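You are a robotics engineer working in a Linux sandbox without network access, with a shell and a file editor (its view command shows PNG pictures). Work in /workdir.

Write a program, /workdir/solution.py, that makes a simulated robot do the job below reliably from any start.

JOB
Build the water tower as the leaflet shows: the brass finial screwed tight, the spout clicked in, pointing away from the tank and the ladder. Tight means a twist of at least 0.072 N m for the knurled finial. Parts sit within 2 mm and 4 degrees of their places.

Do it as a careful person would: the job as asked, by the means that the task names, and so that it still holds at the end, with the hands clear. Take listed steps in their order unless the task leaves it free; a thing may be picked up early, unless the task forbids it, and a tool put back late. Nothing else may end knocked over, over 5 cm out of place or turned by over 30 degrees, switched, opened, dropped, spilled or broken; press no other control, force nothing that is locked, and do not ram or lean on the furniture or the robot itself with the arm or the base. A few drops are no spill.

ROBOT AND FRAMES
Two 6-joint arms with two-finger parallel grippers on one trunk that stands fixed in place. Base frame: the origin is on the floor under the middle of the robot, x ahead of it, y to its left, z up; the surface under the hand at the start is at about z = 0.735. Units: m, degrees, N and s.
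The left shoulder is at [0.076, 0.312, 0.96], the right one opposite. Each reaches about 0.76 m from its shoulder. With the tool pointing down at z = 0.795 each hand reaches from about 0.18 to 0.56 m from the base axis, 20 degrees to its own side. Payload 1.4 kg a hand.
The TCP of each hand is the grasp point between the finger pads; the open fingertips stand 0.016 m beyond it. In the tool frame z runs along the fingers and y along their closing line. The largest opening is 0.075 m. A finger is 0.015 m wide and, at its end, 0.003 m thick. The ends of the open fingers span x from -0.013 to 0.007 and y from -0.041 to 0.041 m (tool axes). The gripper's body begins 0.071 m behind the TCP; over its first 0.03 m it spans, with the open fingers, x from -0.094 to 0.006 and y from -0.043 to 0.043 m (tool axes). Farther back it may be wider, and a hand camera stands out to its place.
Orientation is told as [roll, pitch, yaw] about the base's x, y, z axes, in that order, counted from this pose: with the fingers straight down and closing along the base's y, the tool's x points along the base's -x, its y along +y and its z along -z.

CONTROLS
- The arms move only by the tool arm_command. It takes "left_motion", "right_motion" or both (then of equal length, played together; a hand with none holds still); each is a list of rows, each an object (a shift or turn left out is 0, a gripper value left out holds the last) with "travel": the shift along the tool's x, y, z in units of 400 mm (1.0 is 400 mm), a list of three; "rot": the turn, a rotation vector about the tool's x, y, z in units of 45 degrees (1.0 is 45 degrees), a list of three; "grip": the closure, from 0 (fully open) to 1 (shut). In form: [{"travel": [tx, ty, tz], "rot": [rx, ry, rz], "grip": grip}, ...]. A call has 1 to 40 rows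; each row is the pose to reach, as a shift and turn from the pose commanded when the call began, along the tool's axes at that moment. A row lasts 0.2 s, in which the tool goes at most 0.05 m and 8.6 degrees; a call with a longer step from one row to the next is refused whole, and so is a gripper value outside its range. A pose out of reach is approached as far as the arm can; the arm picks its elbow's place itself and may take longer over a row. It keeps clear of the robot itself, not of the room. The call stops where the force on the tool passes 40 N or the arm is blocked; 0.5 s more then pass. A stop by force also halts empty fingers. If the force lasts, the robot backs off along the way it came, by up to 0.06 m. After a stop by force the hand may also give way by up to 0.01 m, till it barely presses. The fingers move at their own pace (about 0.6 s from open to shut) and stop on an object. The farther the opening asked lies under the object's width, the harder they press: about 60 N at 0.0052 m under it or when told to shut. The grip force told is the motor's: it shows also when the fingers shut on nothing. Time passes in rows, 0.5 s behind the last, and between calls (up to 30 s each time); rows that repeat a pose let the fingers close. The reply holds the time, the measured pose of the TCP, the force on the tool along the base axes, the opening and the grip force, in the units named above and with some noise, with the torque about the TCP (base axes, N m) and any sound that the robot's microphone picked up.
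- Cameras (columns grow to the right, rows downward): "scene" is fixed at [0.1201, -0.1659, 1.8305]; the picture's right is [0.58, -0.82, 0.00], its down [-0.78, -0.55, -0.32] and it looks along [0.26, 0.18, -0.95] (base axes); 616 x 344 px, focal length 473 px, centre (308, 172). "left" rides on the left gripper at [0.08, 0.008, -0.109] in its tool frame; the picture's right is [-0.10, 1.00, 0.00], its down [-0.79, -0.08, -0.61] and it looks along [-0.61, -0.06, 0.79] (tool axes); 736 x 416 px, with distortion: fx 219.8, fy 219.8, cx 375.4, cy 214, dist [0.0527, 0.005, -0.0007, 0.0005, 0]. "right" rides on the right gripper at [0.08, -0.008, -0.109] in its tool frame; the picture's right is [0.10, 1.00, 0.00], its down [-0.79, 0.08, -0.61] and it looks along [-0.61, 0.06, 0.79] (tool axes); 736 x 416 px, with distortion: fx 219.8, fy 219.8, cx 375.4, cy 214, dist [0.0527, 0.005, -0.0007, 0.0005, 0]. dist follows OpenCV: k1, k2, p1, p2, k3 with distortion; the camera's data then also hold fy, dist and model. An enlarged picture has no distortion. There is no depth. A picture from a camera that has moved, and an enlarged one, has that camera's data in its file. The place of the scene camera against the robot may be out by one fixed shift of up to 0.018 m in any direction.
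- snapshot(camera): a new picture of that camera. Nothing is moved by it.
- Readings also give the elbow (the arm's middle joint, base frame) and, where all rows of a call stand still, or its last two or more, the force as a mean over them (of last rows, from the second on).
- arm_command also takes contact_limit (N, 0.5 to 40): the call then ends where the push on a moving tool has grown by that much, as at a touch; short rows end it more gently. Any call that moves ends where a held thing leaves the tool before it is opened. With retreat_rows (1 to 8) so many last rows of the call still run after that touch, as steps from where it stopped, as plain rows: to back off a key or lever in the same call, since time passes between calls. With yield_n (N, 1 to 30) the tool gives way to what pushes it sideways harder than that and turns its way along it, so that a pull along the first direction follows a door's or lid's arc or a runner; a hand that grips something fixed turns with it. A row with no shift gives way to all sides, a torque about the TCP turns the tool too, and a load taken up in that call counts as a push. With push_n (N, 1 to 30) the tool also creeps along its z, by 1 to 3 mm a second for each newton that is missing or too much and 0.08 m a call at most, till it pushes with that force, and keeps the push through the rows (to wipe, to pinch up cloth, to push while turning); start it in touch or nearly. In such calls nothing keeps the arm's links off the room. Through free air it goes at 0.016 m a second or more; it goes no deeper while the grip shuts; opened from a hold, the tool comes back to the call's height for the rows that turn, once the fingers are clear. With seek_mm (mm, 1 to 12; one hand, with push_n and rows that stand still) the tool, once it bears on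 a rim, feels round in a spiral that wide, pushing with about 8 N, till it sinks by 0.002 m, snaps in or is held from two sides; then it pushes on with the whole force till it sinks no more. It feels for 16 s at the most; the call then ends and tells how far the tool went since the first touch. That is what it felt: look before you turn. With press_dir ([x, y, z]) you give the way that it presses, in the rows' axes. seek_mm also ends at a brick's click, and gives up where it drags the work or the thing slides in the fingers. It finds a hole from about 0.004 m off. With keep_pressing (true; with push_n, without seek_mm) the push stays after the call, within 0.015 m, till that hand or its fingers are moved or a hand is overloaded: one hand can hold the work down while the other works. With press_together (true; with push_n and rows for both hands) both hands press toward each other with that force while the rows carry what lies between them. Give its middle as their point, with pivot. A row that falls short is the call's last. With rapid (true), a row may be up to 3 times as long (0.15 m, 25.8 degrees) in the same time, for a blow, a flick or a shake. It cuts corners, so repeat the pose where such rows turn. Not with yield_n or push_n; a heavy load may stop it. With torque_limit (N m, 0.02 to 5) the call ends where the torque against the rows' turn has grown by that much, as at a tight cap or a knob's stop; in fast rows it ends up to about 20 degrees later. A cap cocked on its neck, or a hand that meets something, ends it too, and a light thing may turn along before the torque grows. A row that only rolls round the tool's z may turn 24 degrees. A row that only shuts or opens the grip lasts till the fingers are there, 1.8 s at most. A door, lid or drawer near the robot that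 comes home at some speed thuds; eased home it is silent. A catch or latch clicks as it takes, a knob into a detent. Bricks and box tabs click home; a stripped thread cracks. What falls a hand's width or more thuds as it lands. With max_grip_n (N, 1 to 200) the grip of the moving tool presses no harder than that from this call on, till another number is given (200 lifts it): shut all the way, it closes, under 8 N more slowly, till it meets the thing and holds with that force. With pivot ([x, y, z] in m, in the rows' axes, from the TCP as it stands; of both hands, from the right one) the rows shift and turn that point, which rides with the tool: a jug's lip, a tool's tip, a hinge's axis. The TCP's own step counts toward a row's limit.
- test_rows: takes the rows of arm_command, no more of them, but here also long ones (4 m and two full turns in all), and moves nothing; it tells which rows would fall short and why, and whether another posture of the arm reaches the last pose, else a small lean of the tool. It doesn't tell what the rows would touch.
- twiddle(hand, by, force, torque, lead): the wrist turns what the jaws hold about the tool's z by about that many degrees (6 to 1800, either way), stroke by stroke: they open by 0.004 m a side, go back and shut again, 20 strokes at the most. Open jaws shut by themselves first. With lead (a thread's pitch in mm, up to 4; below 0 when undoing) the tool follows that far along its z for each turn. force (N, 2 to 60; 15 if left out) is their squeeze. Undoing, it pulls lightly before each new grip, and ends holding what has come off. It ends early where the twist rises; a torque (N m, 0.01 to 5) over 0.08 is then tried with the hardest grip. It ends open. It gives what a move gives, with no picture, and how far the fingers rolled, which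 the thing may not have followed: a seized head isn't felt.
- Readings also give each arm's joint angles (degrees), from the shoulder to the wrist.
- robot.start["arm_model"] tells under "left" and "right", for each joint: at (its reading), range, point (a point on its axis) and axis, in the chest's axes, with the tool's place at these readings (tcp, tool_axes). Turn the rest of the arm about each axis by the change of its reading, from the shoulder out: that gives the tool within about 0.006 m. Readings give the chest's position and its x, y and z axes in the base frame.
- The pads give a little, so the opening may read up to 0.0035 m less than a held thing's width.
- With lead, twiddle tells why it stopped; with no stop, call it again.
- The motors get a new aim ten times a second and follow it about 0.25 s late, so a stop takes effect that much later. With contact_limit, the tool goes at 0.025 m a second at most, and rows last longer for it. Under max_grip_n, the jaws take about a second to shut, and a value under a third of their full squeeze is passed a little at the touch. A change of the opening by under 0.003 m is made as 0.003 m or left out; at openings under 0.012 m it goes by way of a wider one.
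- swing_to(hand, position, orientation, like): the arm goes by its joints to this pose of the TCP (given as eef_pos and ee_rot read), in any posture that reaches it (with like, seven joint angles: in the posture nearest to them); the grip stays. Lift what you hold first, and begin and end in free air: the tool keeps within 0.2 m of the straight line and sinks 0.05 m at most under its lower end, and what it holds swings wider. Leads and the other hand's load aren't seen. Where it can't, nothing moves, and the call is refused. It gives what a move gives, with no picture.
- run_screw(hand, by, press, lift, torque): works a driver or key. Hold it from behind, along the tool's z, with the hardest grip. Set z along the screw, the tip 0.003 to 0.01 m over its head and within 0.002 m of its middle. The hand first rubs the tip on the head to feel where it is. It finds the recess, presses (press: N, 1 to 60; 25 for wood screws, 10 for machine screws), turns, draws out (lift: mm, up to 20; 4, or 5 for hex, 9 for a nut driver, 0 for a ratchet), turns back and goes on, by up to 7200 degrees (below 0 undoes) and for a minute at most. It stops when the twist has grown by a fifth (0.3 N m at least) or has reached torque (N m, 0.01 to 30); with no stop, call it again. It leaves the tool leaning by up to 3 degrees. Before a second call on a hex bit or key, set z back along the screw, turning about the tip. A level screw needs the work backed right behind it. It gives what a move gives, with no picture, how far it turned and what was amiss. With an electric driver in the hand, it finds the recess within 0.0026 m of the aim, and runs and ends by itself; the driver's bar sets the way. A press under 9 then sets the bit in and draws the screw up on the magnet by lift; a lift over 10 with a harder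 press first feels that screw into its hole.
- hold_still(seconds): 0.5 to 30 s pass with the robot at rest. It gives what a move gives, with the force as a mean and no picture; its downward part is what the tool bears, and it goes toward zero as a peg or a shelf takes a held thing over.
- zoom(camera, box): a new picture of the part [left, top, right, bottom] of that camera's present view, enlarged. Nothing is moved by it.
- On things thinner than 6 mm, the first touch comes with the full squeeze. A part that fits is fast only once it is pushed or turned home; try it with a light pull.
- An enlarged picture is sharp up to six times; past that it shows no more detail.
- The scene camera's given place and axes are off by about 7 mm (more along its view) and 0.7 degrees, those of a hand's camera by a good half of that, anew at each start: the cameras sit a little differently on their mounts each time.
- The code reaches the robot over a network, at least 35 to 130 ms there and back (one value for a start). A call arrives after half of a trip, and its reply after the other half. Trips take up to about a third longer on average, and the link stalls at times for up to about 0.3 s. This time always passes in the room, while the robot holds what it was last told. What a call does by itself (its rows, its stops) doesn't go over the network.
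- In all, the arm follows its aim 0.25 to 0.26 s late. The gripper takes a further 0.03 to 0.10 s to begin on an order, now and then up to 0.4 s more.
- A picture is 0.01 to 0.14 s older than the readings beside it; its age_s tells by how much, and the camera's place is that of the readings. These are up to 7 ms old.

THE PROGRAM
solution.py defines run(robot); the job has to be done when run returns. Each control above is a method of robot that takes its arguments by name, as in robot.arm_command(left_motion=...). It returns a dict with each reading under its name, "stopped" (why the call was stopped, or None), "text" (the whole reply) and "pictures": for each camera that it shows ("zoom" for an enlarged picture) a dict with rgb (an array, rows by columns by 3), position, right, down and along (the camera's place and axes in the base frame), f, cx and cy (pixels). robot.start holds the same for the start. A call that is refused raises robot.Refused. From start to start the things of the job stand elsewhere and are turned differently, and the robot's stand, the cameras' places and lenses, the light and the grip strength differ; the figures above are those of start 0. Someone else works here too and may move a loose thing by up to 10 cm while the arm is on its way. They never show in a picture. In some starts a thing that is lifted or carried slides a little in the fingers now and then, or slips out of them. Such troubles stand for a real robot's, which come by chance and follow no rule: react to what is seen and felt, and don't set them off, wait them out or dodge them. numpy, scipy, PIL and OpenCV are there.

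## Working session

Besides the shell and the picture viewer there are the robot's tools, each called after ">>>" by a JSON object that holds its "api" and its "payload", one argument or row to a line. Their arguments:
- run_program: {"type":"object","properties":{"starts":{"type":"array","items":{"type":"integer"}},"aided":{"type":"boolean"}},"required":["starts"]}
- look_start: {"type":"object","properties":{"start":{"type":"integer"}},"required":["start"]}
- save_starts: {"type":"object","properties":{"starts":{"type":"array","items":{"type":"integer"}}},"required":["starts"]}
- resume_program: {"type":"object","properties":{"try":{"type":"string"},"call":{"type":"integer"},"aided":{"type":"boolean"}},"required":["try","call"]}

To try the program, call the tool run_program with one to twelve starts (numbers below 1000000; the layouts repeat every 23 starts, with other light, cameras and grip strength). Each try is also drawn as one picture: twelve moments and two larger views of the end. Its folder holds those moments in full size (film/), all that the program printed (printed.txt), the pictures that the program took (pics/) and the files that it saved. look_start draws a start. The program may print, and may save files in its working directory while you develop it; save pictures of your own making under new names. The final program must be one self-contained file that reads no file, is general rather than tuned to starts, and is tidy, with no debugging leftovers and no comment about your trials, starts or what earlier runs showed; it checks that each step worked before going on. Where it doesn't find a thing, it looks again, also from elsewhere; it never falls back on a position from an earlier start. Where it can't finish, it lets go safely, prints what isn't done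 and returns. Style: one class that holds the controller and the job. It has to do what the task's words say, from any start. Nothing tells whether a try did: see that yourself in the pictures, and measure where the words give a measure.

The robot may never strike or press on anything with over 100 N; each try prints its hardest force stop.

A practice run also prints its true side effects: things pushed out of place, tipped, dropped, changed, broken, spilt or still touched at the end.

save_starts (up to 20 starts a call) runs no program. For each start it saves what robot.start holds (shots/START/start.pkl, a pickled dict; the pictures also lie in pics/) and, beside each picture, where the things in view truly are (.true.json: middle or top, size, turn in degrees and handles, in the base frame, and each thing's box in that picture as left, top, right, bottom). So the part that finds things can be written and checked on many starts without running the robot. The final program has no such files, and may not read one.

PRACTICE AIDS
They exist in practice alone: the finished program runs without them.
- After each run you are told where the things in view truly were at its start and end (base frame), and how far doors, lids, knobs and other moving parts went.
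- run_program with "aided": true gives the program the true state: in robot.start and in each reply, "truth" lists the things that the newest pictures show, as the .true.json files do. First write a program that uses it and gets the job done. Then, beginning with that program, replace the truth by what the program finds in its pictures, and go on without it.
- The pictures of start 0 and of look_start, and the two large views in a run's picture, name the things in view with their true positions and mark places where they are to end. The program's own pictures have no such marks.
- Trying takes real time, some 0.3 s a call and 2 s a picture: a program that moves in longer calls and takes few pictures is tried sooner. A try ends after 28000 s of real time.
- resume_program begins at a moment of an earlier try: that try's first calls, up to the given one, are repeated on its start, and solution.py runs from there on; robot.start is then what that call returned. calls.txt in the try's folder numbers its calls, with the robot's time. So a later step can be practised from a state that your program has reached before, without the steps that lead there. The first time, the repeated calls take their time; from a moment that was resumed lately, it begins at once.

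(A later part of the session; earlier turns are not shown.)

```bash
cd /workdir && cat src/h1_motion.py src/h2_look.py
```

```text
# ---------------------------------------------------------------- the builder

BOARD_HEIGHT = 0.744
WIDEST = 75 * MM
SQUEEZE = 40.0
STROKE = 140
TWIST = 0.12
GAZE = unit(np.array([-0.36, 0.0, 0.93]))
# Where to look for parts: hand, point on the board (mm), turn away from the arm's plane and tilt (degrees).
VANTAGES = [("right", (-40, -250), -20, 0), ("left", (-30, 230), 15, 0), ("right", (0, -150), 35, 25),
            ("left", (-30, 80), -35, 25), ("right", (-40, -40), -25, 20), ("left", (40, 150), 35, 30),
            ("right", (40, -300), 25, 15), ("left", (-60, 330), -40, 5), ("right", (-110, -300), 60, -10),
            ("left", (-100, 0), 0, 0), ("right", (80, -60), 20, 10), ("left", (80, 60), -10, 15)]


class TowerBuilder:
    """Holds the controller of both arms and the steps of the job. All poses are in the board's frame."""

    def __init__(self, robot):
        self.robot = robot
        self.clicks = 0
        self.rng = np.random.default_rng(0)
        start = robot.start
        views = {name: lens(picture) for name, picture in start["pictures"].items()}
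        self.stand = shift(*-locate_board(views.values(), BOARD_HEIGHT))
        self.hands = {name: SimpleNamespace(
            name=name, links=chain(start["arm_model"][name], start["chest position"]), flaws=FLAW_MEAN.copy(),
            doubt=np.diag(FLAW_SIGMA ** 2), sightings=[], drift=np.eye(4), optics=views[name], tint=None, grip=0.0,
            part=None, hold=None, span=0.0, parked=False) for name in ("right", "left")}
        self.take_readings(start)
        for hand in self.hands.values():
            hand.aim = hand.read
            hand.mount = inv(hand.read) @ hand.optics.eye
        self.parts = [self.new_part("shaft", None, (0, 0, 8), (ROD_TOP, 14))]
        self.parts += [self.new_part("leg", home, (*seat, 8), (14,)) for home, seat in zip(LEG_HOLDERS, LEG_SEATS)]
        self.parts += [self.new_part("deck", None, (0, 0, 70), (ROD_TOP, 76)),
                       self.new_part("tank", None, (0, 0, 79), (ROD_TOP,)),
                       self.new_part("roof", None, (0, 0, 129), (ROD_TOP,)),
                       self.new_part("finial", None, (0, 0, 149), (ROD_TOP,)),
                       self.new_part("ladder", LADDER_HOLDER, (0, -59, 8), (14,)),
                       self.new_part("spout", None, (0, 43, 73), (79,))]

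    @staticmethod
    def new_part(name, home, seat, mouths):
        """A part with its seat in the tower and the heights at which its foot meets a hole or the rod (mm)."""
        return SimpleNamespace(kind=KINDS[name], pose=None if home is None else shift(home[0] * MM, home[1] * MM),
                               seat=shift(*np.multiply(seat, MM)), mouths=np.multiply(mouths, MM), fitted=False,
                               fast=name not in ("finial", "spout"), last_seen=None)

    # ------------------------------------------------------------ readings and motion

    def take_readings(self, reply):
        self.clicks += any("heard" in line and "click" in line for line in reply["text"].splitlines())
        for name, hand in self.hands.items():
            turn = Rotation.from_euler("xyz", reply[name + "_ee_rot"], degrees=True).as_matrix()
            hand.read = pose(turn @ DOWN, reply[name + "_eef_pos"])
            hand.q = backward(hand.links, hand.read[None])[0]
            if np.isnan(hand.q).any():
                hand.q = np.array(reply[name + "_joint angles"])[JOINTS] * DEG
            hand.width = reply[name + "_gripper_width"]
            hand.force = np.array(reply[name + "_wrist_force"])
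            hand.torque = np.array(reply[name + "_wrist_torque"])

    def tools(self, hand, q):
        return hand.drift @ true_tools(hand.links, hand.flaws, self.stand, q)

    def tool(self, hand):
        return self.tools(hand, hand.q)[0]

    def joints(self, hand, tools):
        return joint_readings(hand.links, hand.flaws, self.stand, inv(hand.drift) @ np.reshape(tools, (-1, 4, 4)))

    def held_pose(self, hand):
        return self.tool(hand) @ hand.hold

    def aimed(self, hand):
        """The pose that the hand is being told to hold."""
        q = backward(hand.links, hand.aim[None])
        return self.tools(hand, hand.q if np.isnan(q).any() else q)[0]

    def play(self, hand, aims, **options):
        """Commands the hand through poses given as the robot reads them."""
        hand.parked, aims = False, list(aims)
        while aims:
            steps = [gap(np.eye(4), inv(hand.aim) @ aim) for aim in aims[:40]]
            steps = list(itertools.takewhile(lambda step: np.linalg.norm(step[3:]) < 160 * DEG, steps))
            rows = [{"travel": list(s[:3] / 0.4), "rot": list(s[3:] / (45 * DEG)), "grip": hand.grip} for s in steps]
            reply = self.robot.arm_command(**{hand.name + "_motion": rows}, **options)
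            self.take_readings(reply)
            hand.aim, aims = aims[len(rows) - 1], aims[len(rows):]
            if reply["stopped"] or "out of reach" in reply["text"]:
                hand.aim = hand.read
                if "torque_limit" in options and "torque grew" in (reply["stopped"] or ""):
                    break
                raise RuntimeError(f"the {hand.name} hand was stopped: {reply['stopped'] or 'out of reach'}")
        return reply

    def glide(self, hand, targets, step=8 * MM, **options):
        """Moves the tool in straight lines through the targets."""
        tools = [self.aimed(hand)]
        for target in targets:
            tools += between(tools[-1], target, step)
        q = self.joints(hand, tools[1:])
        if joint_room(hand.links, q).min() < 0:
            raise RuntimeError(f"the {hand.name} hand cannot reach that far")
        return self.play(hand, forward(hand.links, q)[0], **options)

    def set_jaws(self, hand, opening, squeeze=SQUEEZE):
        hand.grip = float(np.clip(1 - opening / WIDEST, 0, 1))
        self.play(hand, [hand.aim] * (1 if opening else 4), max_grip_n=squeeze)

    def other(self, hand):
        return self.hands["left" if hand.name == "right" else "right"]

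    def holder(self, part):
        return next((hand for hand in self.hands.values() if hand.part is part), None)

    def loose_things(self, without=None):
        return [p for p in self.parts if p.pose is not None and p is not without and not self.holder(p)]

    def arm_space(self, hand, q):
        """Planes of the solids that the hand and its forearm take up in this posture."""
        joints = carry(mount_pose(hand.links, hand.flaws, self.stand), forward(hand.links, q)[1][0])
        forearm = hull([joints[k] / MM + 55 * sign * axis for k in (2, 3) for sign in (-1, 1) for axis in np.eye(3)],
                       "any", drawn=False)
        return [moved(HAND_SPACE, self.tools(hand, q)[0]).planes, forearm.planes]

    def obstacles(self, hand, without=None):
        """Points on everything small, and the planes of the large solids."""
        points = [BASE_SKIN, FITTINGS_SKIN] + [carry(p.pose, p.kind.skin) for p in self.loose_things(without)]
        walls = [BOARD.pieces[0].planes, np.array([[0, 0, 1, 9 * MM]]), LEAFLET.pieces[0].planes,
                 moved(PEDESTAL, self.stand).planes] + [solid.planes for solid in CLUTTER]
        if hand is not None:
            other = self.other(hand)
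            walls += self.arm_space(other, other.q)
            points += [carry(self.held_pose(other), other.part.kind.skin)] if other.part else []
        return np.vstack(points), walls

    def clearances(self, hand, solid, q, obstacles):
        """The room round the hand and the forearm in each of these postures, one at a time."""
        points, walls = obstacles
        tools = self.tools(hand, q)
        joints = carry(mount_pose(hand.links, hand.flaws, self.stand), forward(hand.links, q)[1])
        balls = np.stack([joints[:, 4], joints[:, 3], 0.75 * joints[:, 3] + 0.25 * joints[:, 2]], 1)
        room = np.minimum(wall_clearance(solid, tools, walls),
                          np.min([depth_outside(w, balls).min(1) for w in walls], axis=0) - LINK_RADIUS)
        for tool, centres, least in zip(tools, balls, room):
            high = points[points[:, 2] > centres[:, 2].min() - LINK_RADIUS - 20 * MM]
            links = np.linalg.norm(high[:, None] - centres, axis=2).min(initial=1.0) - LINK_RADIUS
            yield min(least, links, point_clearance(solid, tool, points))

    def loaded(self, hand):
        return hand_solid(hand.width, [moved(hand.part.kind.box, hand.hold)] if hand.part else [])

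    def way_out(self, hand, solid, q, obstacles):
        """A posture a short straight move from this one where the hand has more room, or the posture itself."""
        tool, here = self.tools(hand, q)[0], next(self.clearances(hand, solid, q[None], obstacles))
        back = unit(np.cross(EZ, tool[:3, 1]))
        best, most = q, here + 2 * MM
        for slope in np.arange(-20, 111, 26) * DEG if here < 18 * MM else ():
            steps = np.outer((8, 16, 24, 32), np.cos(slope) * back + np.sin(slope) * EZ) * MM
            way = self.joints(hand, [shift(*step) @ tool for step in steps])
            rooms = list(self.clearances(hand, solid, way, obstacles)) if joint_room(hand.links, way).min() > 1 else [-1]
            if min(rooms) > here - 1 * MM and rooms[-1] > most:
                best, most = way[-1], rooms[-1]
        return best

    def route(self, hand, end, margin=18 * MM):
        """Joint angles along a way to 'end' that keeps the margin except close to its ends, and the room on the way."""
        solid, obstacles = self.loaded(hand), self.obstacles(hand)
        ends = np.array([self.way_out(hand, solid, q, obstacles) for q in (hand.q, end)])
        first, last = (min(room, margin) - 1 * MM for room in self.clearances(hand, solid, ends, obstacles))
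        ways = [ends]
        for count, aside, back in ((1, 0.04, 0), (2, 0.04, 0), (2, 0.04, 0), (1, 0.09, 0.12), (2, 0.06, 0.12)) * 80:
            shares = np.sort(self.rng.uniform(-0.2, 1.2, count)).clip(0, 1)[:, None]
            tools = self.tools(hand, ends[0] + shares * (ends[1] - ends[0]))
            tools[:, :3, 3] += np.c_[self.rng.normal(0, aside, (count, 2)), self.rng.uniform(0, 0.18 - back, count)]
            tools[:, :3, 3] -= tools[:, :3, 2] * self.rng.uniform(0, back, (count, 1))
            vias = np.clip(self.joints(hand, tools), hand.links.limits[:, 0] + 0.06, hand.links.limits[:, 1] - 0.06)
            if joint_room(hand.links, vias).min() > 1:
                ways.append(np.vstack([ends[0], vias, ends[1]]))
        ways.sort(key=lambda way: np.linalg.norm(np.diff(way, axis=0) * JOINT_LEVERS, axis=1).sum())
        for way in ways:
            q, along = resample(way, 9 * MM)
            need = np.minimum(margin, np.minimum(first + 0.2 * along, last + 0.2 * (along[-1] - along)))
            order = self.rng.permutation(len(q))
            if all(room >= least for room, least in zip(self.clearances(hand, solid, q[order], obstacles), need[order])):
                q = resample(np.vstack([hand.q, way, end]), 1 * MM)[0]
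                rooms = list(self.clearances(hand, solid, q[::8], obstacles))
                return q, minimum_filter1d(np.repeat(rooms, 8)[:len(q)], 50)
        return None

    def travel(self, hand, way):
        """Moves the arm along a route, slowly where there is little room."""
        if way is None:
            raise RuntimeError(f"no free way for the {hand.name} hand")
        q, rooms = way
        aims, hand.drift = forward(hand.links, q)[0], np.eye(4)
        steps = np.linalg.norm(gaps(aims[:-1], aims[1:]).reshape(-1, 2, 3), axis=2) / (34 * MM, 6.5 * DEG)
        clock = np.r_[0, np.cumsum(steps.max(1) / np.clip(rooms[1:] / (20 * MM), 0.5, 1) ** 2)]
        ticks = np.r_[np.cumsum([0.3, 0.6]), np.arange(1.8, clock[-1] - 1.1, 0.9), clock[-1] - np.array([1.1, 0.5, 0.15, 0, 0])]
        self.play(hand, aims[np.searchsorted(clock, np.sort(ticks.clip(0, clock[-1])))])
        hand.aim = nudge(hand.aim, 0.3 * gap(hand.aim, hand.read))

    def park(self, hand):
        if not hand.parked:
            side = 1 if hand.name == "left" else -1
            rest = shift(0.25, side * 0.47, 1.0) @ leaning(side * 40, 15)
            end = backward(hand.links, rest[None])[0]
            self.travel(hand, self.route(hand, end) or self.route(hand, end, 7 * MM))
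            hand.parked = True

    def go(self, hand, tool):
        self.park(self.other(hand))
        end = self.joints(hand, hand.drift @ tool)
        if joint_room(hand.links, end)[0] < 0:
            raise RuntimeError(f"the {hand.name} hand cannot reach that far")
        self.travel(hand, self.route(hand, end[0]) or self.route(hand, end[0], 9 * MM))

    @staticmethod
    def gazing(hand, point, azimuth, tilt, distance):
        """The tool pose whose camera looks at the point from this far, past the fingers."""
        return shift(*point) @ leaning(azimuth, tilt) @ shift(*(-hand.mount[:3, 3] - GAZE * distance))

    def face(self, hand, point, turn, tilt, distance, room):
        """Brings the hand's camera to look at a point, from as near the wanted side as the arm can."""
        self.park(self.other(hand))
        azimuth = heading(point - carry(self.stand, hand.links.points[0])) + turn
        options = sorted(itertools.product(range(-90, 91, 15), range(-20, 50, 10), (1, 1.15, 1.3, 1.5)),
                         key=lambda o: abs(o[0]) + 2 * abs(o[1]) + 150 * (o[2] - 1))
        q = self.joints(hand, [self.gazing(hand, point, azimuth + a, tilt + t, distance * d) for a, t, d in options])
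        q = q[joint_room(hand.links, q) > 5]
        for end, free in zip(q, self.clearances(hand, self.loaded(hand), q, self.obstacles(hand))):
            if free > 15 * MM and self.tools(hand, end)[0, 2, 3] > room:
                return self.travel(hand, self.route(hand, end))
        raise RuntimeError(f"the {hand.name} hand finds no place to look from")

    def posts(self, worker, frames):
        """Postures from which the other hand's camera sees the held part's foot at these poses, the best first."""
        hand, part = self.other(worker), worker.part
        tools = [frame @ inv(worker.hold) for frame in frames]
        middle = np.mean([frame[:3, 3] for frame in frames], axis=0)
        options = np.array(list(itertools.product(range(-150, 160, 10), range(10, 70, 10), (0.24, 0.28, 0.32, 0.37))))
        posts = np.array([self.gazing(hand, middle, *option) for option in options])
        q = self.joints(hand, posts)
        usable = joint_room(hand.links, q) > 5
        options, q, eyes = options[usable], q[usable], (posts[usable] @ hand.mount)[:, :3, 3]
        foot = part.kind.skin[part.kind.skin[:, 2] < 14 * MM][::3]
        standing = [(BASE, BOARD_FRAME, 0.0)] + [(p.kind.body, p.pose, 2 * MM) for p in self.loose_things()]
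        own_sight = unit(frames[0][:3, 3] - (tools[0] @ worker.mount)[:3, 3])
        cost = 3 * (unit(frames[0][:3, 3] - eyes) @ own_sight) ** 2 + 0.01 * np.abs(options[:, 1] - 35) + 5 * options[:, 2]
        for frame, tool in zip(frames, tools):
            things = standing + self.hand_things(tool, worker.width, 1 * MM)
            cost += [3 / len(frames) * hidden(carry(frame, foot), eye, things).mean() for eye in eyes]
        work = self.joints(worker, tools + [backed_off(tools[-1], HOVER), shift(z=20 * MM) @ tools[0]])
        work = np.vstack([work[~np.isnan(work).any(1)], worker.q])
        points, walls = self.obstacles(hand)
        walls += [planes for posture in work for planes in self.arm_space(worker, posture)]
        q, solid, tools = q[np.argsort(cost)], hand_solid(opening_for(worker.span)), self.tools(worker, work)
        for end, room in zip(q, self.clearances(hand, hand_solid(WIDEST), q, (points, walls))):
            if room > 15 * MM and wall_clearance(solid, tools, self.arm_space(hand, end)).min() > 15 * MM:
                yield end
    # ------------------------------------------------------------ looking

    def picture(self, hand, points=None):
        """A picture from the hand's camera: all of its view, or enlarged round these points."""
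        if points is None:
            return lens(self.robot.snapshot(camera=hand.name)["pictures"][hand.name])
        optics = hand.optics
        pixels = project(optics, carry(inv(self.tool(hand) @ hand.mount), points)).clip(0, optics.size)
        half = optics.size / 2 * np.clip(((np.ptp(pixels, axis=0) + 16) / optics.size).max(), 1 / 5, 0.8)
        centre = np.clip((pixels.min(0) + pixels.max(0)) / 2, half, optics.size - half)
        box = [float(edge) for edge in np.r_[centre - half, centre + half]]
        return lens(self.robot.zoom(camera=hand.name, box=box)["pictures"]["zoom"])

    @staticmethod
    def hand_things(tool, width, margin):
        return [(FINGERS[s], tool @ shift(y=s * width / 2), margin) for s in (-1, 1)] + [(PALM, tool, 4 * MM)]

    def blockers(self, without=(), margin=1 * MM):
        """What may hide things from a camera, apart from the base and the parts named."""
        things = [(LEAFLET, BOARD_FRAME, 2 * MM)]
        poses = {id(part): part.pose for part in self.parts}
        for hand in self.hands.values():
            things += self.hand_things(self.tool(hand), hand.width, margin)
            poses.update({id(hand.part): self.held_pose(hand)} if hand.part else {})
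        for part in without:
            poses[id(part)] = None
        return things + [(part.kind.body, poses[id(part)], margin) for part in self.parts if poses[id(part)] is not None]

    def fit_mount(self, hand):
        """Measures where the camera sits on the hand by the open fingers."""
        fingers = [(FINGERS[s], shift(y=s * hand.width / 2)) for s in (-1, 1)]
        close = self.picture(hand, carry(self.tool(hand), [(0, s * 0.055, z) for s in (-1, 1) for z in (0.03, -0.02)]))
        views = [(view, hand.mount) for view in (self.picture(hand), close)]
        found = fit(views, fingers, hand.mount[:3, 3], spread(4, 0.3))
        if found.share > 0.6:
            hand.mount = inv(found.motion) @ hand.mount
        return found.share > 0.6

    def look(self, hand, focus=None, wide=True):
        """Takes pictures and corrects the hand's pose by the base, the holders and the board in them."""
        views = ([self.picture(hand)] if wide else []) + ([] if focus is None else [self.picture(hand, focus)])
        eye = self.tool(hand) @ hand.mount
        rates = flaw_rates(hand.links, hand.flaws, self.stand, hand.q, hand.mount)[1][0]
        cov = rates @ hand.doubt @ rates.T + spread(0.6, 0.12)
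        marks = [(BASE, BOARD_FRAME), (FITTINGS, BOARD_FRAME), (BOARD, BOARD_FRAME)]
        for widen in (1, 9):
            found = fit([(view, eye) for view in views], marks, eye[:3, 3], cov * widen, self.blockers())
            if found.share > 0.42 and found.count > 30:
                seen = inv(found.motion) @ eye
                if wide:
                    hand.sightings.append((hand.q, seen, np.linalg.inv(found.info + np.linalg.inv(spread(40, 8)))))
                    hand.flaws, hand.doubt = calibrate(hand.links, hand.flaws, self.stand, hand.mount, hand.sightings)
                hand.drift = np.eye(4)
                hand.drift = seen @ inv(self.tool(hand) @ hand.mount)
                break
            if found.count < 150:
                break
        eye = self.tool(hand) @ hand.mount
        if wide and hand.tint is None:
            hand.tint = board_tint(views[0], eye)
        return [(view, eye) for view in views]

    def register(self, hand, focus, at_tower):
        """Takes a close picture and places the hand by the tower or the holders in it.

        Gives the picture with its camera's pose, and the doubt left about the hand, as a step about the tool.
        """
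        view, eye, centre = self.picture(hand, focus), self.tool(hand) @ hand.mount, self.tool(hand)[:3, 3]
        fitted = [part for part in self.parts if part.fitted and at_tower]
        marks = [(BASE if at_tower else FITTINGS, BOARD_FRAME)] + [(part.kind.body, part.pose) for part in fitted]
        about = lever(centre - focus.mean(0))
        cov = about @ spread(0.9, (0.25, 0.25, 0.45)) @ about.T
        for widen in (1, 16):
            found = fit([(view, eye)], marks, centre, cov * widen, self.blockers(fitted))
            if found.share > 0.45 and found.count > 25:
                hand.drift = inv(found.motion) @ hand.drift
                return (view, self.tool(hand) @ hand.mount), found.cov
            if found.count < 150:
                break
        return (view, eye), cov

    def refit(self, part, views, cov):
        """Corrects a resting part's pose from these pictures, and tells whether it is there."""
        found = fit_part(views, part.kind, part.pose, cov, self.blockers([part]) + [(BASE, BOARD_FRAME, 0.5 * MM)])
        if found.share > 0.5 and found.count > 20:
            part.pose = found.pose
        return found.share > 0.5 and found.count > 20

    def identify(self, hand, part, view, eye):
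        """Looks closer at each patch of the part's colour in the picture, and takes the part's pose if it is one."""
        known = self.blockers([part], 3 * MM) + [(BASE, BOARD_FRAME, 2 * MM), (FITTINGS, BOARD_FRAME, 2 * MM)]
        size = np.linalg.norm(np.ptp(part.kind.body.corners, axis=0))
        for spot, _ in sorted(colour_spots(view, eye, hand.tint, part.kind, known), key=lambda s: s[1])[:3]:
            close = self.picture(hand, spot + 0.8 * size * np.vstack([np.eye(3), -np.eye(3)]))
            fits = [fit_part([(close, eye)], part.kind, frame, spread((3, 3, 1), (1.5, 1.5, 6)), known)
                    for frame, _ in likely_poses(close, eye, hand.tint, part.kind, spot, known)]
            best = max(fits, key=lambda found: found.score, default=None)
            if best and best.share > 0.6 and best.count > 40:
                part.pose = settled(part.kind, best.pose)
                return

    def search(self, parts):
        """Looks from one place after another until these parts are found."""
        near = next((p.last_seen for p in parts if p.last_seen is not None), None)
        vantages = VANTAGES if near is None else sorted(VANTAGES, key=lambda v: np.linalg.norm(np.multiply(v[1], MM) - near[:2]))
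        for name, point, turn, tilt in vantages:
            missing = [part for part in parts if part.pose is None]
            if not missing:
                break
            hand = self.hands[name]
            self.face(hand, np.r_[point, 0] * MM, turn, tilt, 0.28, 0.13)
            (view, eye), = self.look(hand)
            for part in sorted(missing, key=lambda p: -len(p.kind.skin)):
                self.identify(hand, part, view, eye)

    def survey(self):
        """Calibrates each camera and arm against the board, then finds the loose parts."""
        for hand in self.hands.values():
            self.set_jaws(hand, WIDEST)
        for hand in self.hands.values():
            side, mounted = (1 if hand.name == "left" else -1), False
            for point, turn, tilt in (((-20, 60), 0, 15), ((0, 30), -45, 25), ((0, 110), 45, 10), ((0, 0), 15, 40)):
                self.face(hand, np.array([point[0], side * point[1], 0]) * MM, side * turn, tilt, 0.33, 0.215)
                mounted = mounted or self.fit_mount(hand)
                self.look(hand, BASE.corners[:8])
            if not mounted or len(hand.sightings) < 3 or hand.tint is None:
                raise RuntimeError(f"the {hand.name} camera does not find the board")
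        self.search(self.parts)
```

```bash
cd /workdir && cat src/h3_plan.py src/h4_handle.py
```

```text
    # ------------------------------------------------------------ planning grasps

    def stations(self, part, relays):
        """Where the part may be taken from or put: its seat first, then its present place, then free places."""
        def station(frame, rise, cost=0.0, mouths=()):
            return SimpleNamespace(pose=frame, rise=rise, cost=cost, mouths=mouths, seat=False)
        seat = station(self.seat_of(part), part.mouths[0] - part.seat[2, 3] + 9 * MM, 0.0, part.mouths)
        seat.seat = True
        out = [seat, station(part.pose, 16 * MM)]
        if not relays:
            return out
        points = self.obstacles(None, part)[0]
        for rest in part.kind.rests:
            upright = rest[2, 2] > 0.9
            if upright and part.kind.name == "spout":
                out += [station(shift(*np.multiply(SPOUT_HOLDER, MM)) @ spin(EZ, yaw), 16 * MM, 0.0, [6 * MM])
                        for yaw in (0, 90, 180, 270)]
            elif upright or part.pose[2, 2] < 0.7 or part.kind.name == "spout":
                yaws = range(0, 360 // part.kind.symmetry, 15) if upright else range(0, 360, 30)
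                out += [station(frame, 16 * MM, 0.012 / free) for frame, free in free_places(points, part.kind, rest, yaws)]
        return out

    def seat_of(self, part):
        if part.kind.name == "spout":
            deck = self.named("deck")
            return deck.pose @ inv(deck.seat) @ part.seat
        return part.seat

    def started(self, part):
        """Whether the part is already on the rod or in the mouth of its seat."""
        hand = self.holder(part)
        frame = self.held_pose(hand) if hand else part.pose
        error = gap(frame, least_spun(part.kind, self.seat_of(part), frame))
        return (on_rod(frame) if on_rod(part.seat) else np.linalg.norm(error[:2]) < 3 * MM
                and frame[2, 3] < part.mouths[0] + 1 * MM and np.linalg.norm(error[3:]) < 12 * DEG)

    def named(self, name):
        return next(part for part in self.parts if part.kind.name == name)

    def station_cost(self, hand, part, station, tool, width, obstacles, slack):
        """The cost of working at a station with this tool pose, by how close hand and joints come to their limits."""
        raised = shift(z=station.rise) @ tool
        free = [tool, backed_off(tool, 15 * MM), backed_off(tool, HOVER)]
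        loaded = between(tool, raised, 22 * MM) + [backed_off(raised, standoff(station))]
        q = self.joints(hand, free + loaded)
        room = joint_room(hand.links, q).min()
        if room < 1 + 3 * slack:
            return np.inf
        # How close the fingers may come to the board and the table has been weighed with the grasp.
        points, walls = obstacles[0], [w + (0, 0, 0, 6 * MM) for w in obstacles[1][:2]] + obstacles[1][2:]
        around = np.vstack([points, carry(station.pose, part.kind.skin)]), walls
        least, clear = (0.2 + slack) * MM, 1.0
        for gap_ in itertools.chain(self.clearances(hand, hand_solid(opening_for(width)), q[:3], around),
                                    self.clearances(hand, hand_solid(width), q[3:], (points, walls))):
            clear = min(clear, gap_)
            if clear < least:
                return np.inf
        return 1.5 * np.exp(-room / 8) + 2 * np.exp(-clear / (1.5 * MM))

    def plan(self, part, relays=False):
        """The next place to take the part from or put it, on the cheapest chain of grasps that ends in its seat."""
        part_kind, hands = part.kind, list(self.hands.values())
        holder, started = self.holder(part), self.started(part)
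        tools, widths, costs = part_kind.grasps, part_kind.widths, part_kind.costs
        if holder:
            tools, widths, costs = np.vstack([tools, [inv(holder.hold)]]), np.r_[widths, holder.span], np.r_[costs, 0]
        stations, obstacles = self.stations(part, relays), self.obstacles(None, part)
        nodes = grasp_nodes(stations, part_kind.twins, tools, widths)
        count = len(nodes.grasp)
        place, grasp, frames = (np.concatenate([column] * 2) for column in (nodes.place, nodes.grasp, nodes.tools))
        mode = grasp + len(tools) * (np.arange(2 * count) >= count)
        room = np.concatenate([joint_room(hand.links, self.joints(hand, nodes.tools)) for hand in hands])
        cost = np.tile(nodes.cost, 2) + 1.5 * np.exp(-room / 8)
        held = len(tools) * (1 + hands.index(holder)) - 1 if holder else -1
        keep = (room > 1) & ~((place == 1) & bool(holder)) & ((grasp < len(part_kind.grasps)) | (mode == held))
        place, grasp, mode, frames, cost = (column[keep] for column in (place, grasp, mode, frames, cost))
        checked = np.zeros(len(cost), bool)
        while True:
            chain_, total = cheapest_chain(place, mode, cost, np.tile(costs, 2) + REGRASP_COST, len(stations), held)
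            if not relays and not started and total > 2 * REGRASP_COST + 1:
                return self.plan(part, relays=True)
            if not chain_:
                raise RuntimeError(f"no way to grasp the {part_kind.name}")
            if checked[chain_].all():
                n = chain_[0]
                return hands[mode[n] // len(tools)], stations[place[n]], frames[n], widths[grasp[n]]
            for n in chain_:
                if not checked[n]:
                    checked[n] = True
                    cost[n] += self.station_cost(hands[mode[n] // len(tools)], part, stations[place[n]], frames[n],
                                                 widths[grasp[n]], obstacles, 0.0 if mode[n] == held else 1.0)
    # ------------------------------------------------------------ taking and putting

    @staticmethod
    def around(part, frame, *more):
        """Points that a close picture of the part at this pose should take in."""
        corners = carry(frame, part.kind.box.corners)
        return np.vstack([corners + 8 * MM * sign * axis for sign in (-1, 1) for axis in np.eye(3)] + list(more))

    def find_again(self, hand, part):
        """Finds a part that is not where it was expected, first from where the hand is."""
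        part.last_seen, part.pose = part.pose[:3, 3], None
        (view, eye), = self.look(hand)
        self.identify(hand, part, view, eye)
        self.search([part])
        if part.pose is None:
            raise RuntimeError(f"the {part.kind.name} is not to be seen")

    def trim(self, hand, tool, within):
        """Corrects the aim until the tool itself, which trails it, is at this pose."""
        for gain in (0.9, 0.7, 0.6, 0.6):
            error = gap(self.tool(hand), tool)
            if np.linalg.norm(error[:3] * (1, 1, 0.7)) < within and np.linalg.norm(error[3:]) < 0.8 * DEG:
                break
            self.glide(hand, [nudge(self.aimed(hand), gain * error)], 3 * MM)

    def pick(self, hand, part, station, tool, width):
        """Takes the part; gives up, to plan anew, if it proves to be elsewhere."""
        grasp, planned = inv(part.pose) @ tool, part.pose
        self.park(self.other(hand))
        self.set_jaws(hand, opening_for(width))
        self.go(hand, backed_off(tool, HOVER))
        views = self.look(hand, self.around(part, part.pose))
        if not self.refit(part, views[-1:], spread((2.5, 2.5, 0.6), (0.7, 0.7, 4))):
            return self.find_again(hand, part)
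        part.pose = least_spun(part.kind, part.pose, planned)
        moved_by = gap(planned, part.pose)
        if np.linalg.norm(moved_by[:3]) > 4 * MM or np.linalg.norm(moved_by[3:]) > 5 * DEG:
            return
        tool = part.pose @ grasp
        self.glide(hand, [backed_off(tool, 15 * MM)])
        self.glide(hand, [shift(z=1 * MM) @ tool], 4 * MM)
        views = self.look(hand, self.around(part, part.pose), wide=False)
        if not self.refit(part, views, spread((0.8, 0.8, 0.4), (0.3, 0.3, 1.5))):
            self.glide(hand, [backed_off(tool, HOVER)])
            return self.find_again(hand, part)
        part.pose = least_spun(part.kind, part.pose, planned)
        self.trim(hand, part.pose @ grasp, 0.9 * MM)
        tool = self.tool(hand)
        self.set_jaws(hand, 0.0)
        if not width - 3.5 * MM < hand.width < width + 2 * MM:
            self.set_jaws(hand, opening_for(width))
            self.glide(hand, [backed_off(tool, HOVER)])
            return self.find_again(hand, part)
        # The pads square and centre the part; only its place along them depends on where the tool came to rest.
        hand.part, hand.span = part, width
        hand.hold = nudge(inv(grasp), gap(inv(grasp), inv(tool) @ part.pose) * (1, 0, 1, 0, 1, 0))
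        if not self.started(part):
            raised = shift(z=station.rise) @ self.aimed(hand)
            self.glide(hand, [raised], 4 * MM)
            self.check_hold(hand, self.look(hand, self.around(part, self.held_pose(hand)), wide=False)[-1])
            self.glide(hand, [backed_off(raised, standoff(station))])

    def check_hold(self, hand, view, always=False):
        """Sees in the hand's own picture whether the part has slid in the fingers; gives the doubt that is left."""
        part, tool = hand.part, self.tool(hand)
        axes = np.kron(np.eye(2), tool[:3, :3])
        for far in (1, 2.5):
            found = fit([view], [(part.kind.body, self.held_pose(hand))], tool[:3, 3],
                        spread((3 * far, 0.4, 3 * far), (0.3, 6 * far, 0.3), tool[:3, :3]),
                        self.blockers([part]) + [(BASE, BOARD_FRAME, 0.0)], limit=320)
            if found.share > 0.5 and found.count > 15:
                sliding = axes @ np.diag([1, 1, 1, 0, 1, 0]) @ axes.T
                step = sliding @ found.step
                doubt = 2 * sliding @ found.cov @ sliding + spread(0.25, (0.02, 0.6, 0.02), tool[:3, :3])
                if always or step @ np.linalg.solve(doubt, step) > 16:
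                    hand.hold = inv(tool) @ nudge(tool, step) @ hand.hold
                return doubt
        return spread((1.5, 0.3, 1.5), (0.02, 3, 0.02), tool[:3, :3])

    def watch(self, worker, frames, at_tower):
        """Posts the free hand's camera beside the work, where the arms leave room for it."""
        hand = self.other(worker)
        for end in itertools.islice(self.posts(worker, frames), 0, 15, 3):
            way = self.route(hand, end)
            if way:
                self.set_jaws(hand, WIDEST)
                self.travel(hand, way)
                self.look(hand)
                if at_tower:
                    self.register(hand, BASE.corners, at_tower)
                return

    def measure(self, hand, target, at_tower):
        """Measures the held part against its target with the hand's own camera and the one that watches."""
        part, watcher = hand.part, self.other(hand)
        focus = self.around(part, self.held_pose(hand), carry(target, part.kind.box.corners * (1.5, 1.5, 0)) - 22 * MM * EZ)
        view, hand_doubt = self.register(hand, focus, at_tower)
        hand_doubt = block_diag(hand_doubt[:3, :3], np.zeros((3, 3)))
        doubt = hand_doubt + self.check_hold(hand, view, always=not watcher.parked)
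        if not watcher.parked:
            view, _ = self.register(watcher, focus, at_tower)
            frame, centre = self.held_pose(hand), pose(None, self.tool(hand)[:3, 3])
            found = fit([view], [(part.kind.body, frame)], centre[:3, 3], doubt,
                        self.blockers([part]) + [(BASE, BOARD_FRAME, 0.0)], limit=320)
            if found.share > 0.45 and found.count > 20:
                hand.drift = nudge(centre, hand_doubt @ np.linalg.solve(doubt, found.step)) @ inv(centre) @ hand.drift
                hand.hold = inv(self.tool(hand)) @ found.motion @ frame

    def steer(self, hand, target, at_tower):
        """Brings the held part to the target pose by sight."""
        for _ in range(3):
            self.measure(hand, target, at_tower)
            target = least_spun(hand.part.kind, target, self.held_pose(hand))
            error = gap(self.held_pose(hand), target)
            self.trim(hand, target @ inv(hand.hold), 0.55 * MM)
            if np.linalg.norm(error[:3]) < 2.5 * MM and np.linalg.norm(error[3:]) < 1.5 * DEG:
                break
        return target

    def lower(self, hand, height, step=1.5 * MM):
        """Aims the held part's foot straight down, or up, at this height, and tells how far above that it stays."""
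        aim = self.aimed(hand)
        self.glide(hand, [shift(z=height - (aim @ hand.hold)[2, 3]) @ aim], step)
        return self.held_pose(hand)[2, 3] - height

    def has_sunk(self, hand, mouth):
        """Whether the held part's foot, aimed well below the mouth, has gone through it and not slid in the fingers."""
        part, hold, height = hand.part, hand.hold, self.held_pose(hand)[2, 3]
        if height > mouth - 3 * MM:
            return False
        self.glide(hand, [self.tool(hand)])
        tool = self.tool(hand)
        self.check_hold(hand, (self.picture(hand, self.around(part, tool @ hold)), tool @ hand.mount))
        return height + (tool @ (hand.hold - hold))[2, 3] < mouth - 3 * MM

    def bear(self, hand, path, step=1.2 * MM):
        """Moves the held part through (pose, force) pairs, aiming past each as far as the joints give to that force."""
        frames, forces = (np.array(column, float) for column in zip(*path))
        q = self.joints(hand, frames @ inv(hand.hold))
        tools, points, axes = forward(hand.links, q)
        levers = np.cross(axes, (tools @ hand.hold)[:, None, :3, 3] - points)
        self.glide(hand, self.tools(hand, q + np.einsum("njk,nk->nj", levers, forces) / STIFFNESS), step)

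    def slide_down(self, hand, target, height):
        """Threads the held part down the rod in short stages, easing it where it catches; gives the target as spun."""
        level = min((ROD_TOP + 6) * MM, self.held_pose(hand)[2, 3] + 3 * MM)
        for attempt in range(7):
            self.lower(hand, level, 3 * MM)
            aside = self.rng.normal(0, 0.7 * MM, 2) * (attempt > 2)
            self.steer(hand, shift(*aside, level - target[2, 3]) @ target, True)
            target = least_spun(hand.part.kind, target, self.held_pose(hand))
            while level > height:
                stage, before = (4.5 if level > (ROD_TOP - 20) * MM else 9) * MM, self.held_pose(hand)[2, 3]
                level = max(level - stage, height)
                if self.lower(hand, level, 3 * MM) > 3.5 * MM and before - self.held_pose(hand)[2, 3] < 0.45 * stage:
                    break
            else:
                return target
            level = self.held_pose(hand)[2, 3] + 7 * MM
        raise RuntimeError(f"the {hand.part.kind.name} does not slide down the rod")

    def leans(self, hand, target, most):
        """The foot's four corners, nearest to the wrist first, each with how far the part can lean toward it."""
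        corners = carry(pose(target[:3, :3]), list(itertools.product((1, -1), (1, -1), (0,))))
        stem = [moved(p, hand.hold) for p in hand.part.kind.body.pieces if p.corners[:, 2].min() > 11 * MM]
        solid, obstacles, options = hand_solid(hand.width, stem), self.obstacles(hand), most * np.array([1, 0.75, 0.5])
        for corner in corners[np.argsort(corners @ self.tool(hand)[:3, 2])]:
            q = self.joints(hand, [tipped(target, corner, lean, 0.5, 4) @ inv(hand.hold) for lean in options])
            fine = [lean for lean, end in zip(options, q) if joint_room(hand.links, end[None])[0] > 1
                    and next(self.clearances(hand, solid, end[None], obstacles)) > 0]
            yield corner, fine[0] if fine else 0.35 * most

    def slide_in(self, hand, rim, corner, lean, back, push=0.6, side=2.5, press=3.2):
        """Leans a square foot, slides its lowest corner into that corner of the socket, and rights it."""
        down = -press * EZ
        self.bear(hand, [(tipped(rim, corner, lean, -back, 3), 0 * EZ), (tipped(rim, corner, lean, -back, 0), down),
                         (tipped(rim, corner, lean, -back / 2, 0), down + side * corner),
                         (tipped(rim, corner, lean, push, -0.7), down + side * corner),
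                         (tipped(rim, corner, lean / 2, push / 2, -2), down + side / 2 * corner),
                         (tipped(rim, corner, 0, 0, -4), down)])

    def plug_in(self, hand, target, mouth, at_tower):
        """Works a square foot into its socket, by one corner after another."""
        rim = shift(z=mouth - target[2, 3]) @ target
        corners = list(self.leans(hand, target, 1.2 if on_rod(target) else 4.0))
        for corner, lean in (corners + corners[:2]) * 2:
            self.lower(hand, mouth + 5 * MM, 4 * MM)
            self.steer(hand, shift(z=5 * MM) @ rim, at_tower)
            self.slide_in(hand, rim, corner, lean, 1.0 if on_rod(target) else 2.4)
            if self.has_sunk(hand, mouth):
                return
        raise RuntimeError(f"the {hand.part.kind.name} does not go into its socket")

    def onto_pins(self, hand, target, mouth):
        """Lowers the deck over the legs' pins, stirring it where it bears on them."""
        rim = shift(z=mouth - target[2, 3]) @ target
        for radius, twist in ((0, 0), (1, 1.5), (1.5, 3), (2, 4)):
            self.lower(hand, mouth + 5 * MM, 4 * MM)
            self.steer(hand, shift(z=5 * MM) @ rim, True)
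            stir = [shift(radius * MM * np.cos(t), radius * MM * np.sin(t), -3.5 * MM) @ rim @ spin(EZ, twist * np.sin(2 * t))
                    for t in np.linspace(0, 2 * np.pi, 13) if radius]
            path = [shift(z=-3 * MM) @ rim] + stir + [shift(z=-8 * MM) @ rim]
            self.glide(hand, [frame @ inv(hand.hold) for frame in path], 1.2 * MM)
            if self.has_sunk(hand, mouth):
                return
        raise RuntimeError("the deck does not go onto the legs")

    def enter(self, hand, station, target):
        """Brings the held part through each mouth on the way to its place; gives the pose that it is to be left in."""
        name = hand.part.kind.name
        if name == "finial":
            return self.start_thread(hand)
        if on_rod(target):
            target = self.slide_down(hand, target, (target[2, 3] if len(station.mouths) == 1 else station.mouths[1]) + 5 * MM)
        if name == "deck":
            self.onto_pins(hand, target, station.mouths[-1])
        elif name not in ("tank", "roof"):
            self.plug_in(hand, target, station.mouths[-1], station.seat)
        if name == "spout" and station.seat:
            self.click_home(hand, target)
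        return target

    def put(self, hand, part, station, tool):
        """Carries the held part to the station and sets it down; gives up, to plan anew, if it has slid on the way."""
        target, hold = tool @ hand.hold, hand.hold
        self.go(hand, backed_off(shift(z=station.rise) @ tool, standoff(station)))
        self.check_hold(hand, self.look(hand, self.around(part, self.held_pose(hand)))[-1])
        slid = gap(hold, hand.hold)
        if np.linalg.norm(slid[:3]) < 4 * MM and np.linalg.norm(slid[3:]) < 5 * DEG:
            self.set_down(hand, part, station, target)

    def set_down(self, hand, part, station, target):
        """Works the held part into its place at the station, lets go and looks at it."""
        if len(station.mouths):
            self.watch(hand, [shift(z=station.mouths[0] + 3 * MM - target[2, 3]) @ target, target], station.seat)
        if not self.started(part):
            self.glide(hand, [shift(z=station.rise) @ target @ inv(hand.hold)])
        if len(station.mouths):
            target = self.enter(hand, station, target)
        else:
            self.lower(hand, target[2, 3] + 4 * MM, 4 * MM)
            self.steer(hand, shift(z=3 * MM) @ target, False)
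        self.lower(hand, target[2, 3] - 1.5 * MM)
        self.release(hand, target)
        self.inspect(hand, part, station.seat)

    def release(self, hand, frame):
        hand.part.pose, hand.part, tool = frame, None, self.tool(hand)
        self.set_jaws(hand, opening_for(hand.span))
        self.glide(hand, [backed_off(tool, 15 * MM)], 5 * MM)
        self.glide(hand, [backed_off(tool, HOVER)])

    def inspect(self, hand, part, at_tower):
        """Sees where the part has come to rest, and whether that is its seat."""
        expected = part.pose
        focus = self.around(part, expected, carry(expected, part.kind.box.corners * (1.5, 1.5, 0)) - 22 * MM * EZ)
        views = [self.register(h, focus, at_tower)[0] for h in self.hands.values() if not h.parked]
        if self.refit(part, views, spread((1.5, 1.5, 3), (2, 2, 3))):
            part.pose = least_spun(part.kind, part.pose, expected)
        else:
            self.find_again(hand, part)
        error = gap(part.pose, least_spun(part.kind, self.seat_of(part), part.pose))
        part.fitted = part.fast and np.linalg.norm(error[:3]) < 1.8 * MM and np.linalg.norm(error[3:]) < 3 * DEG
```

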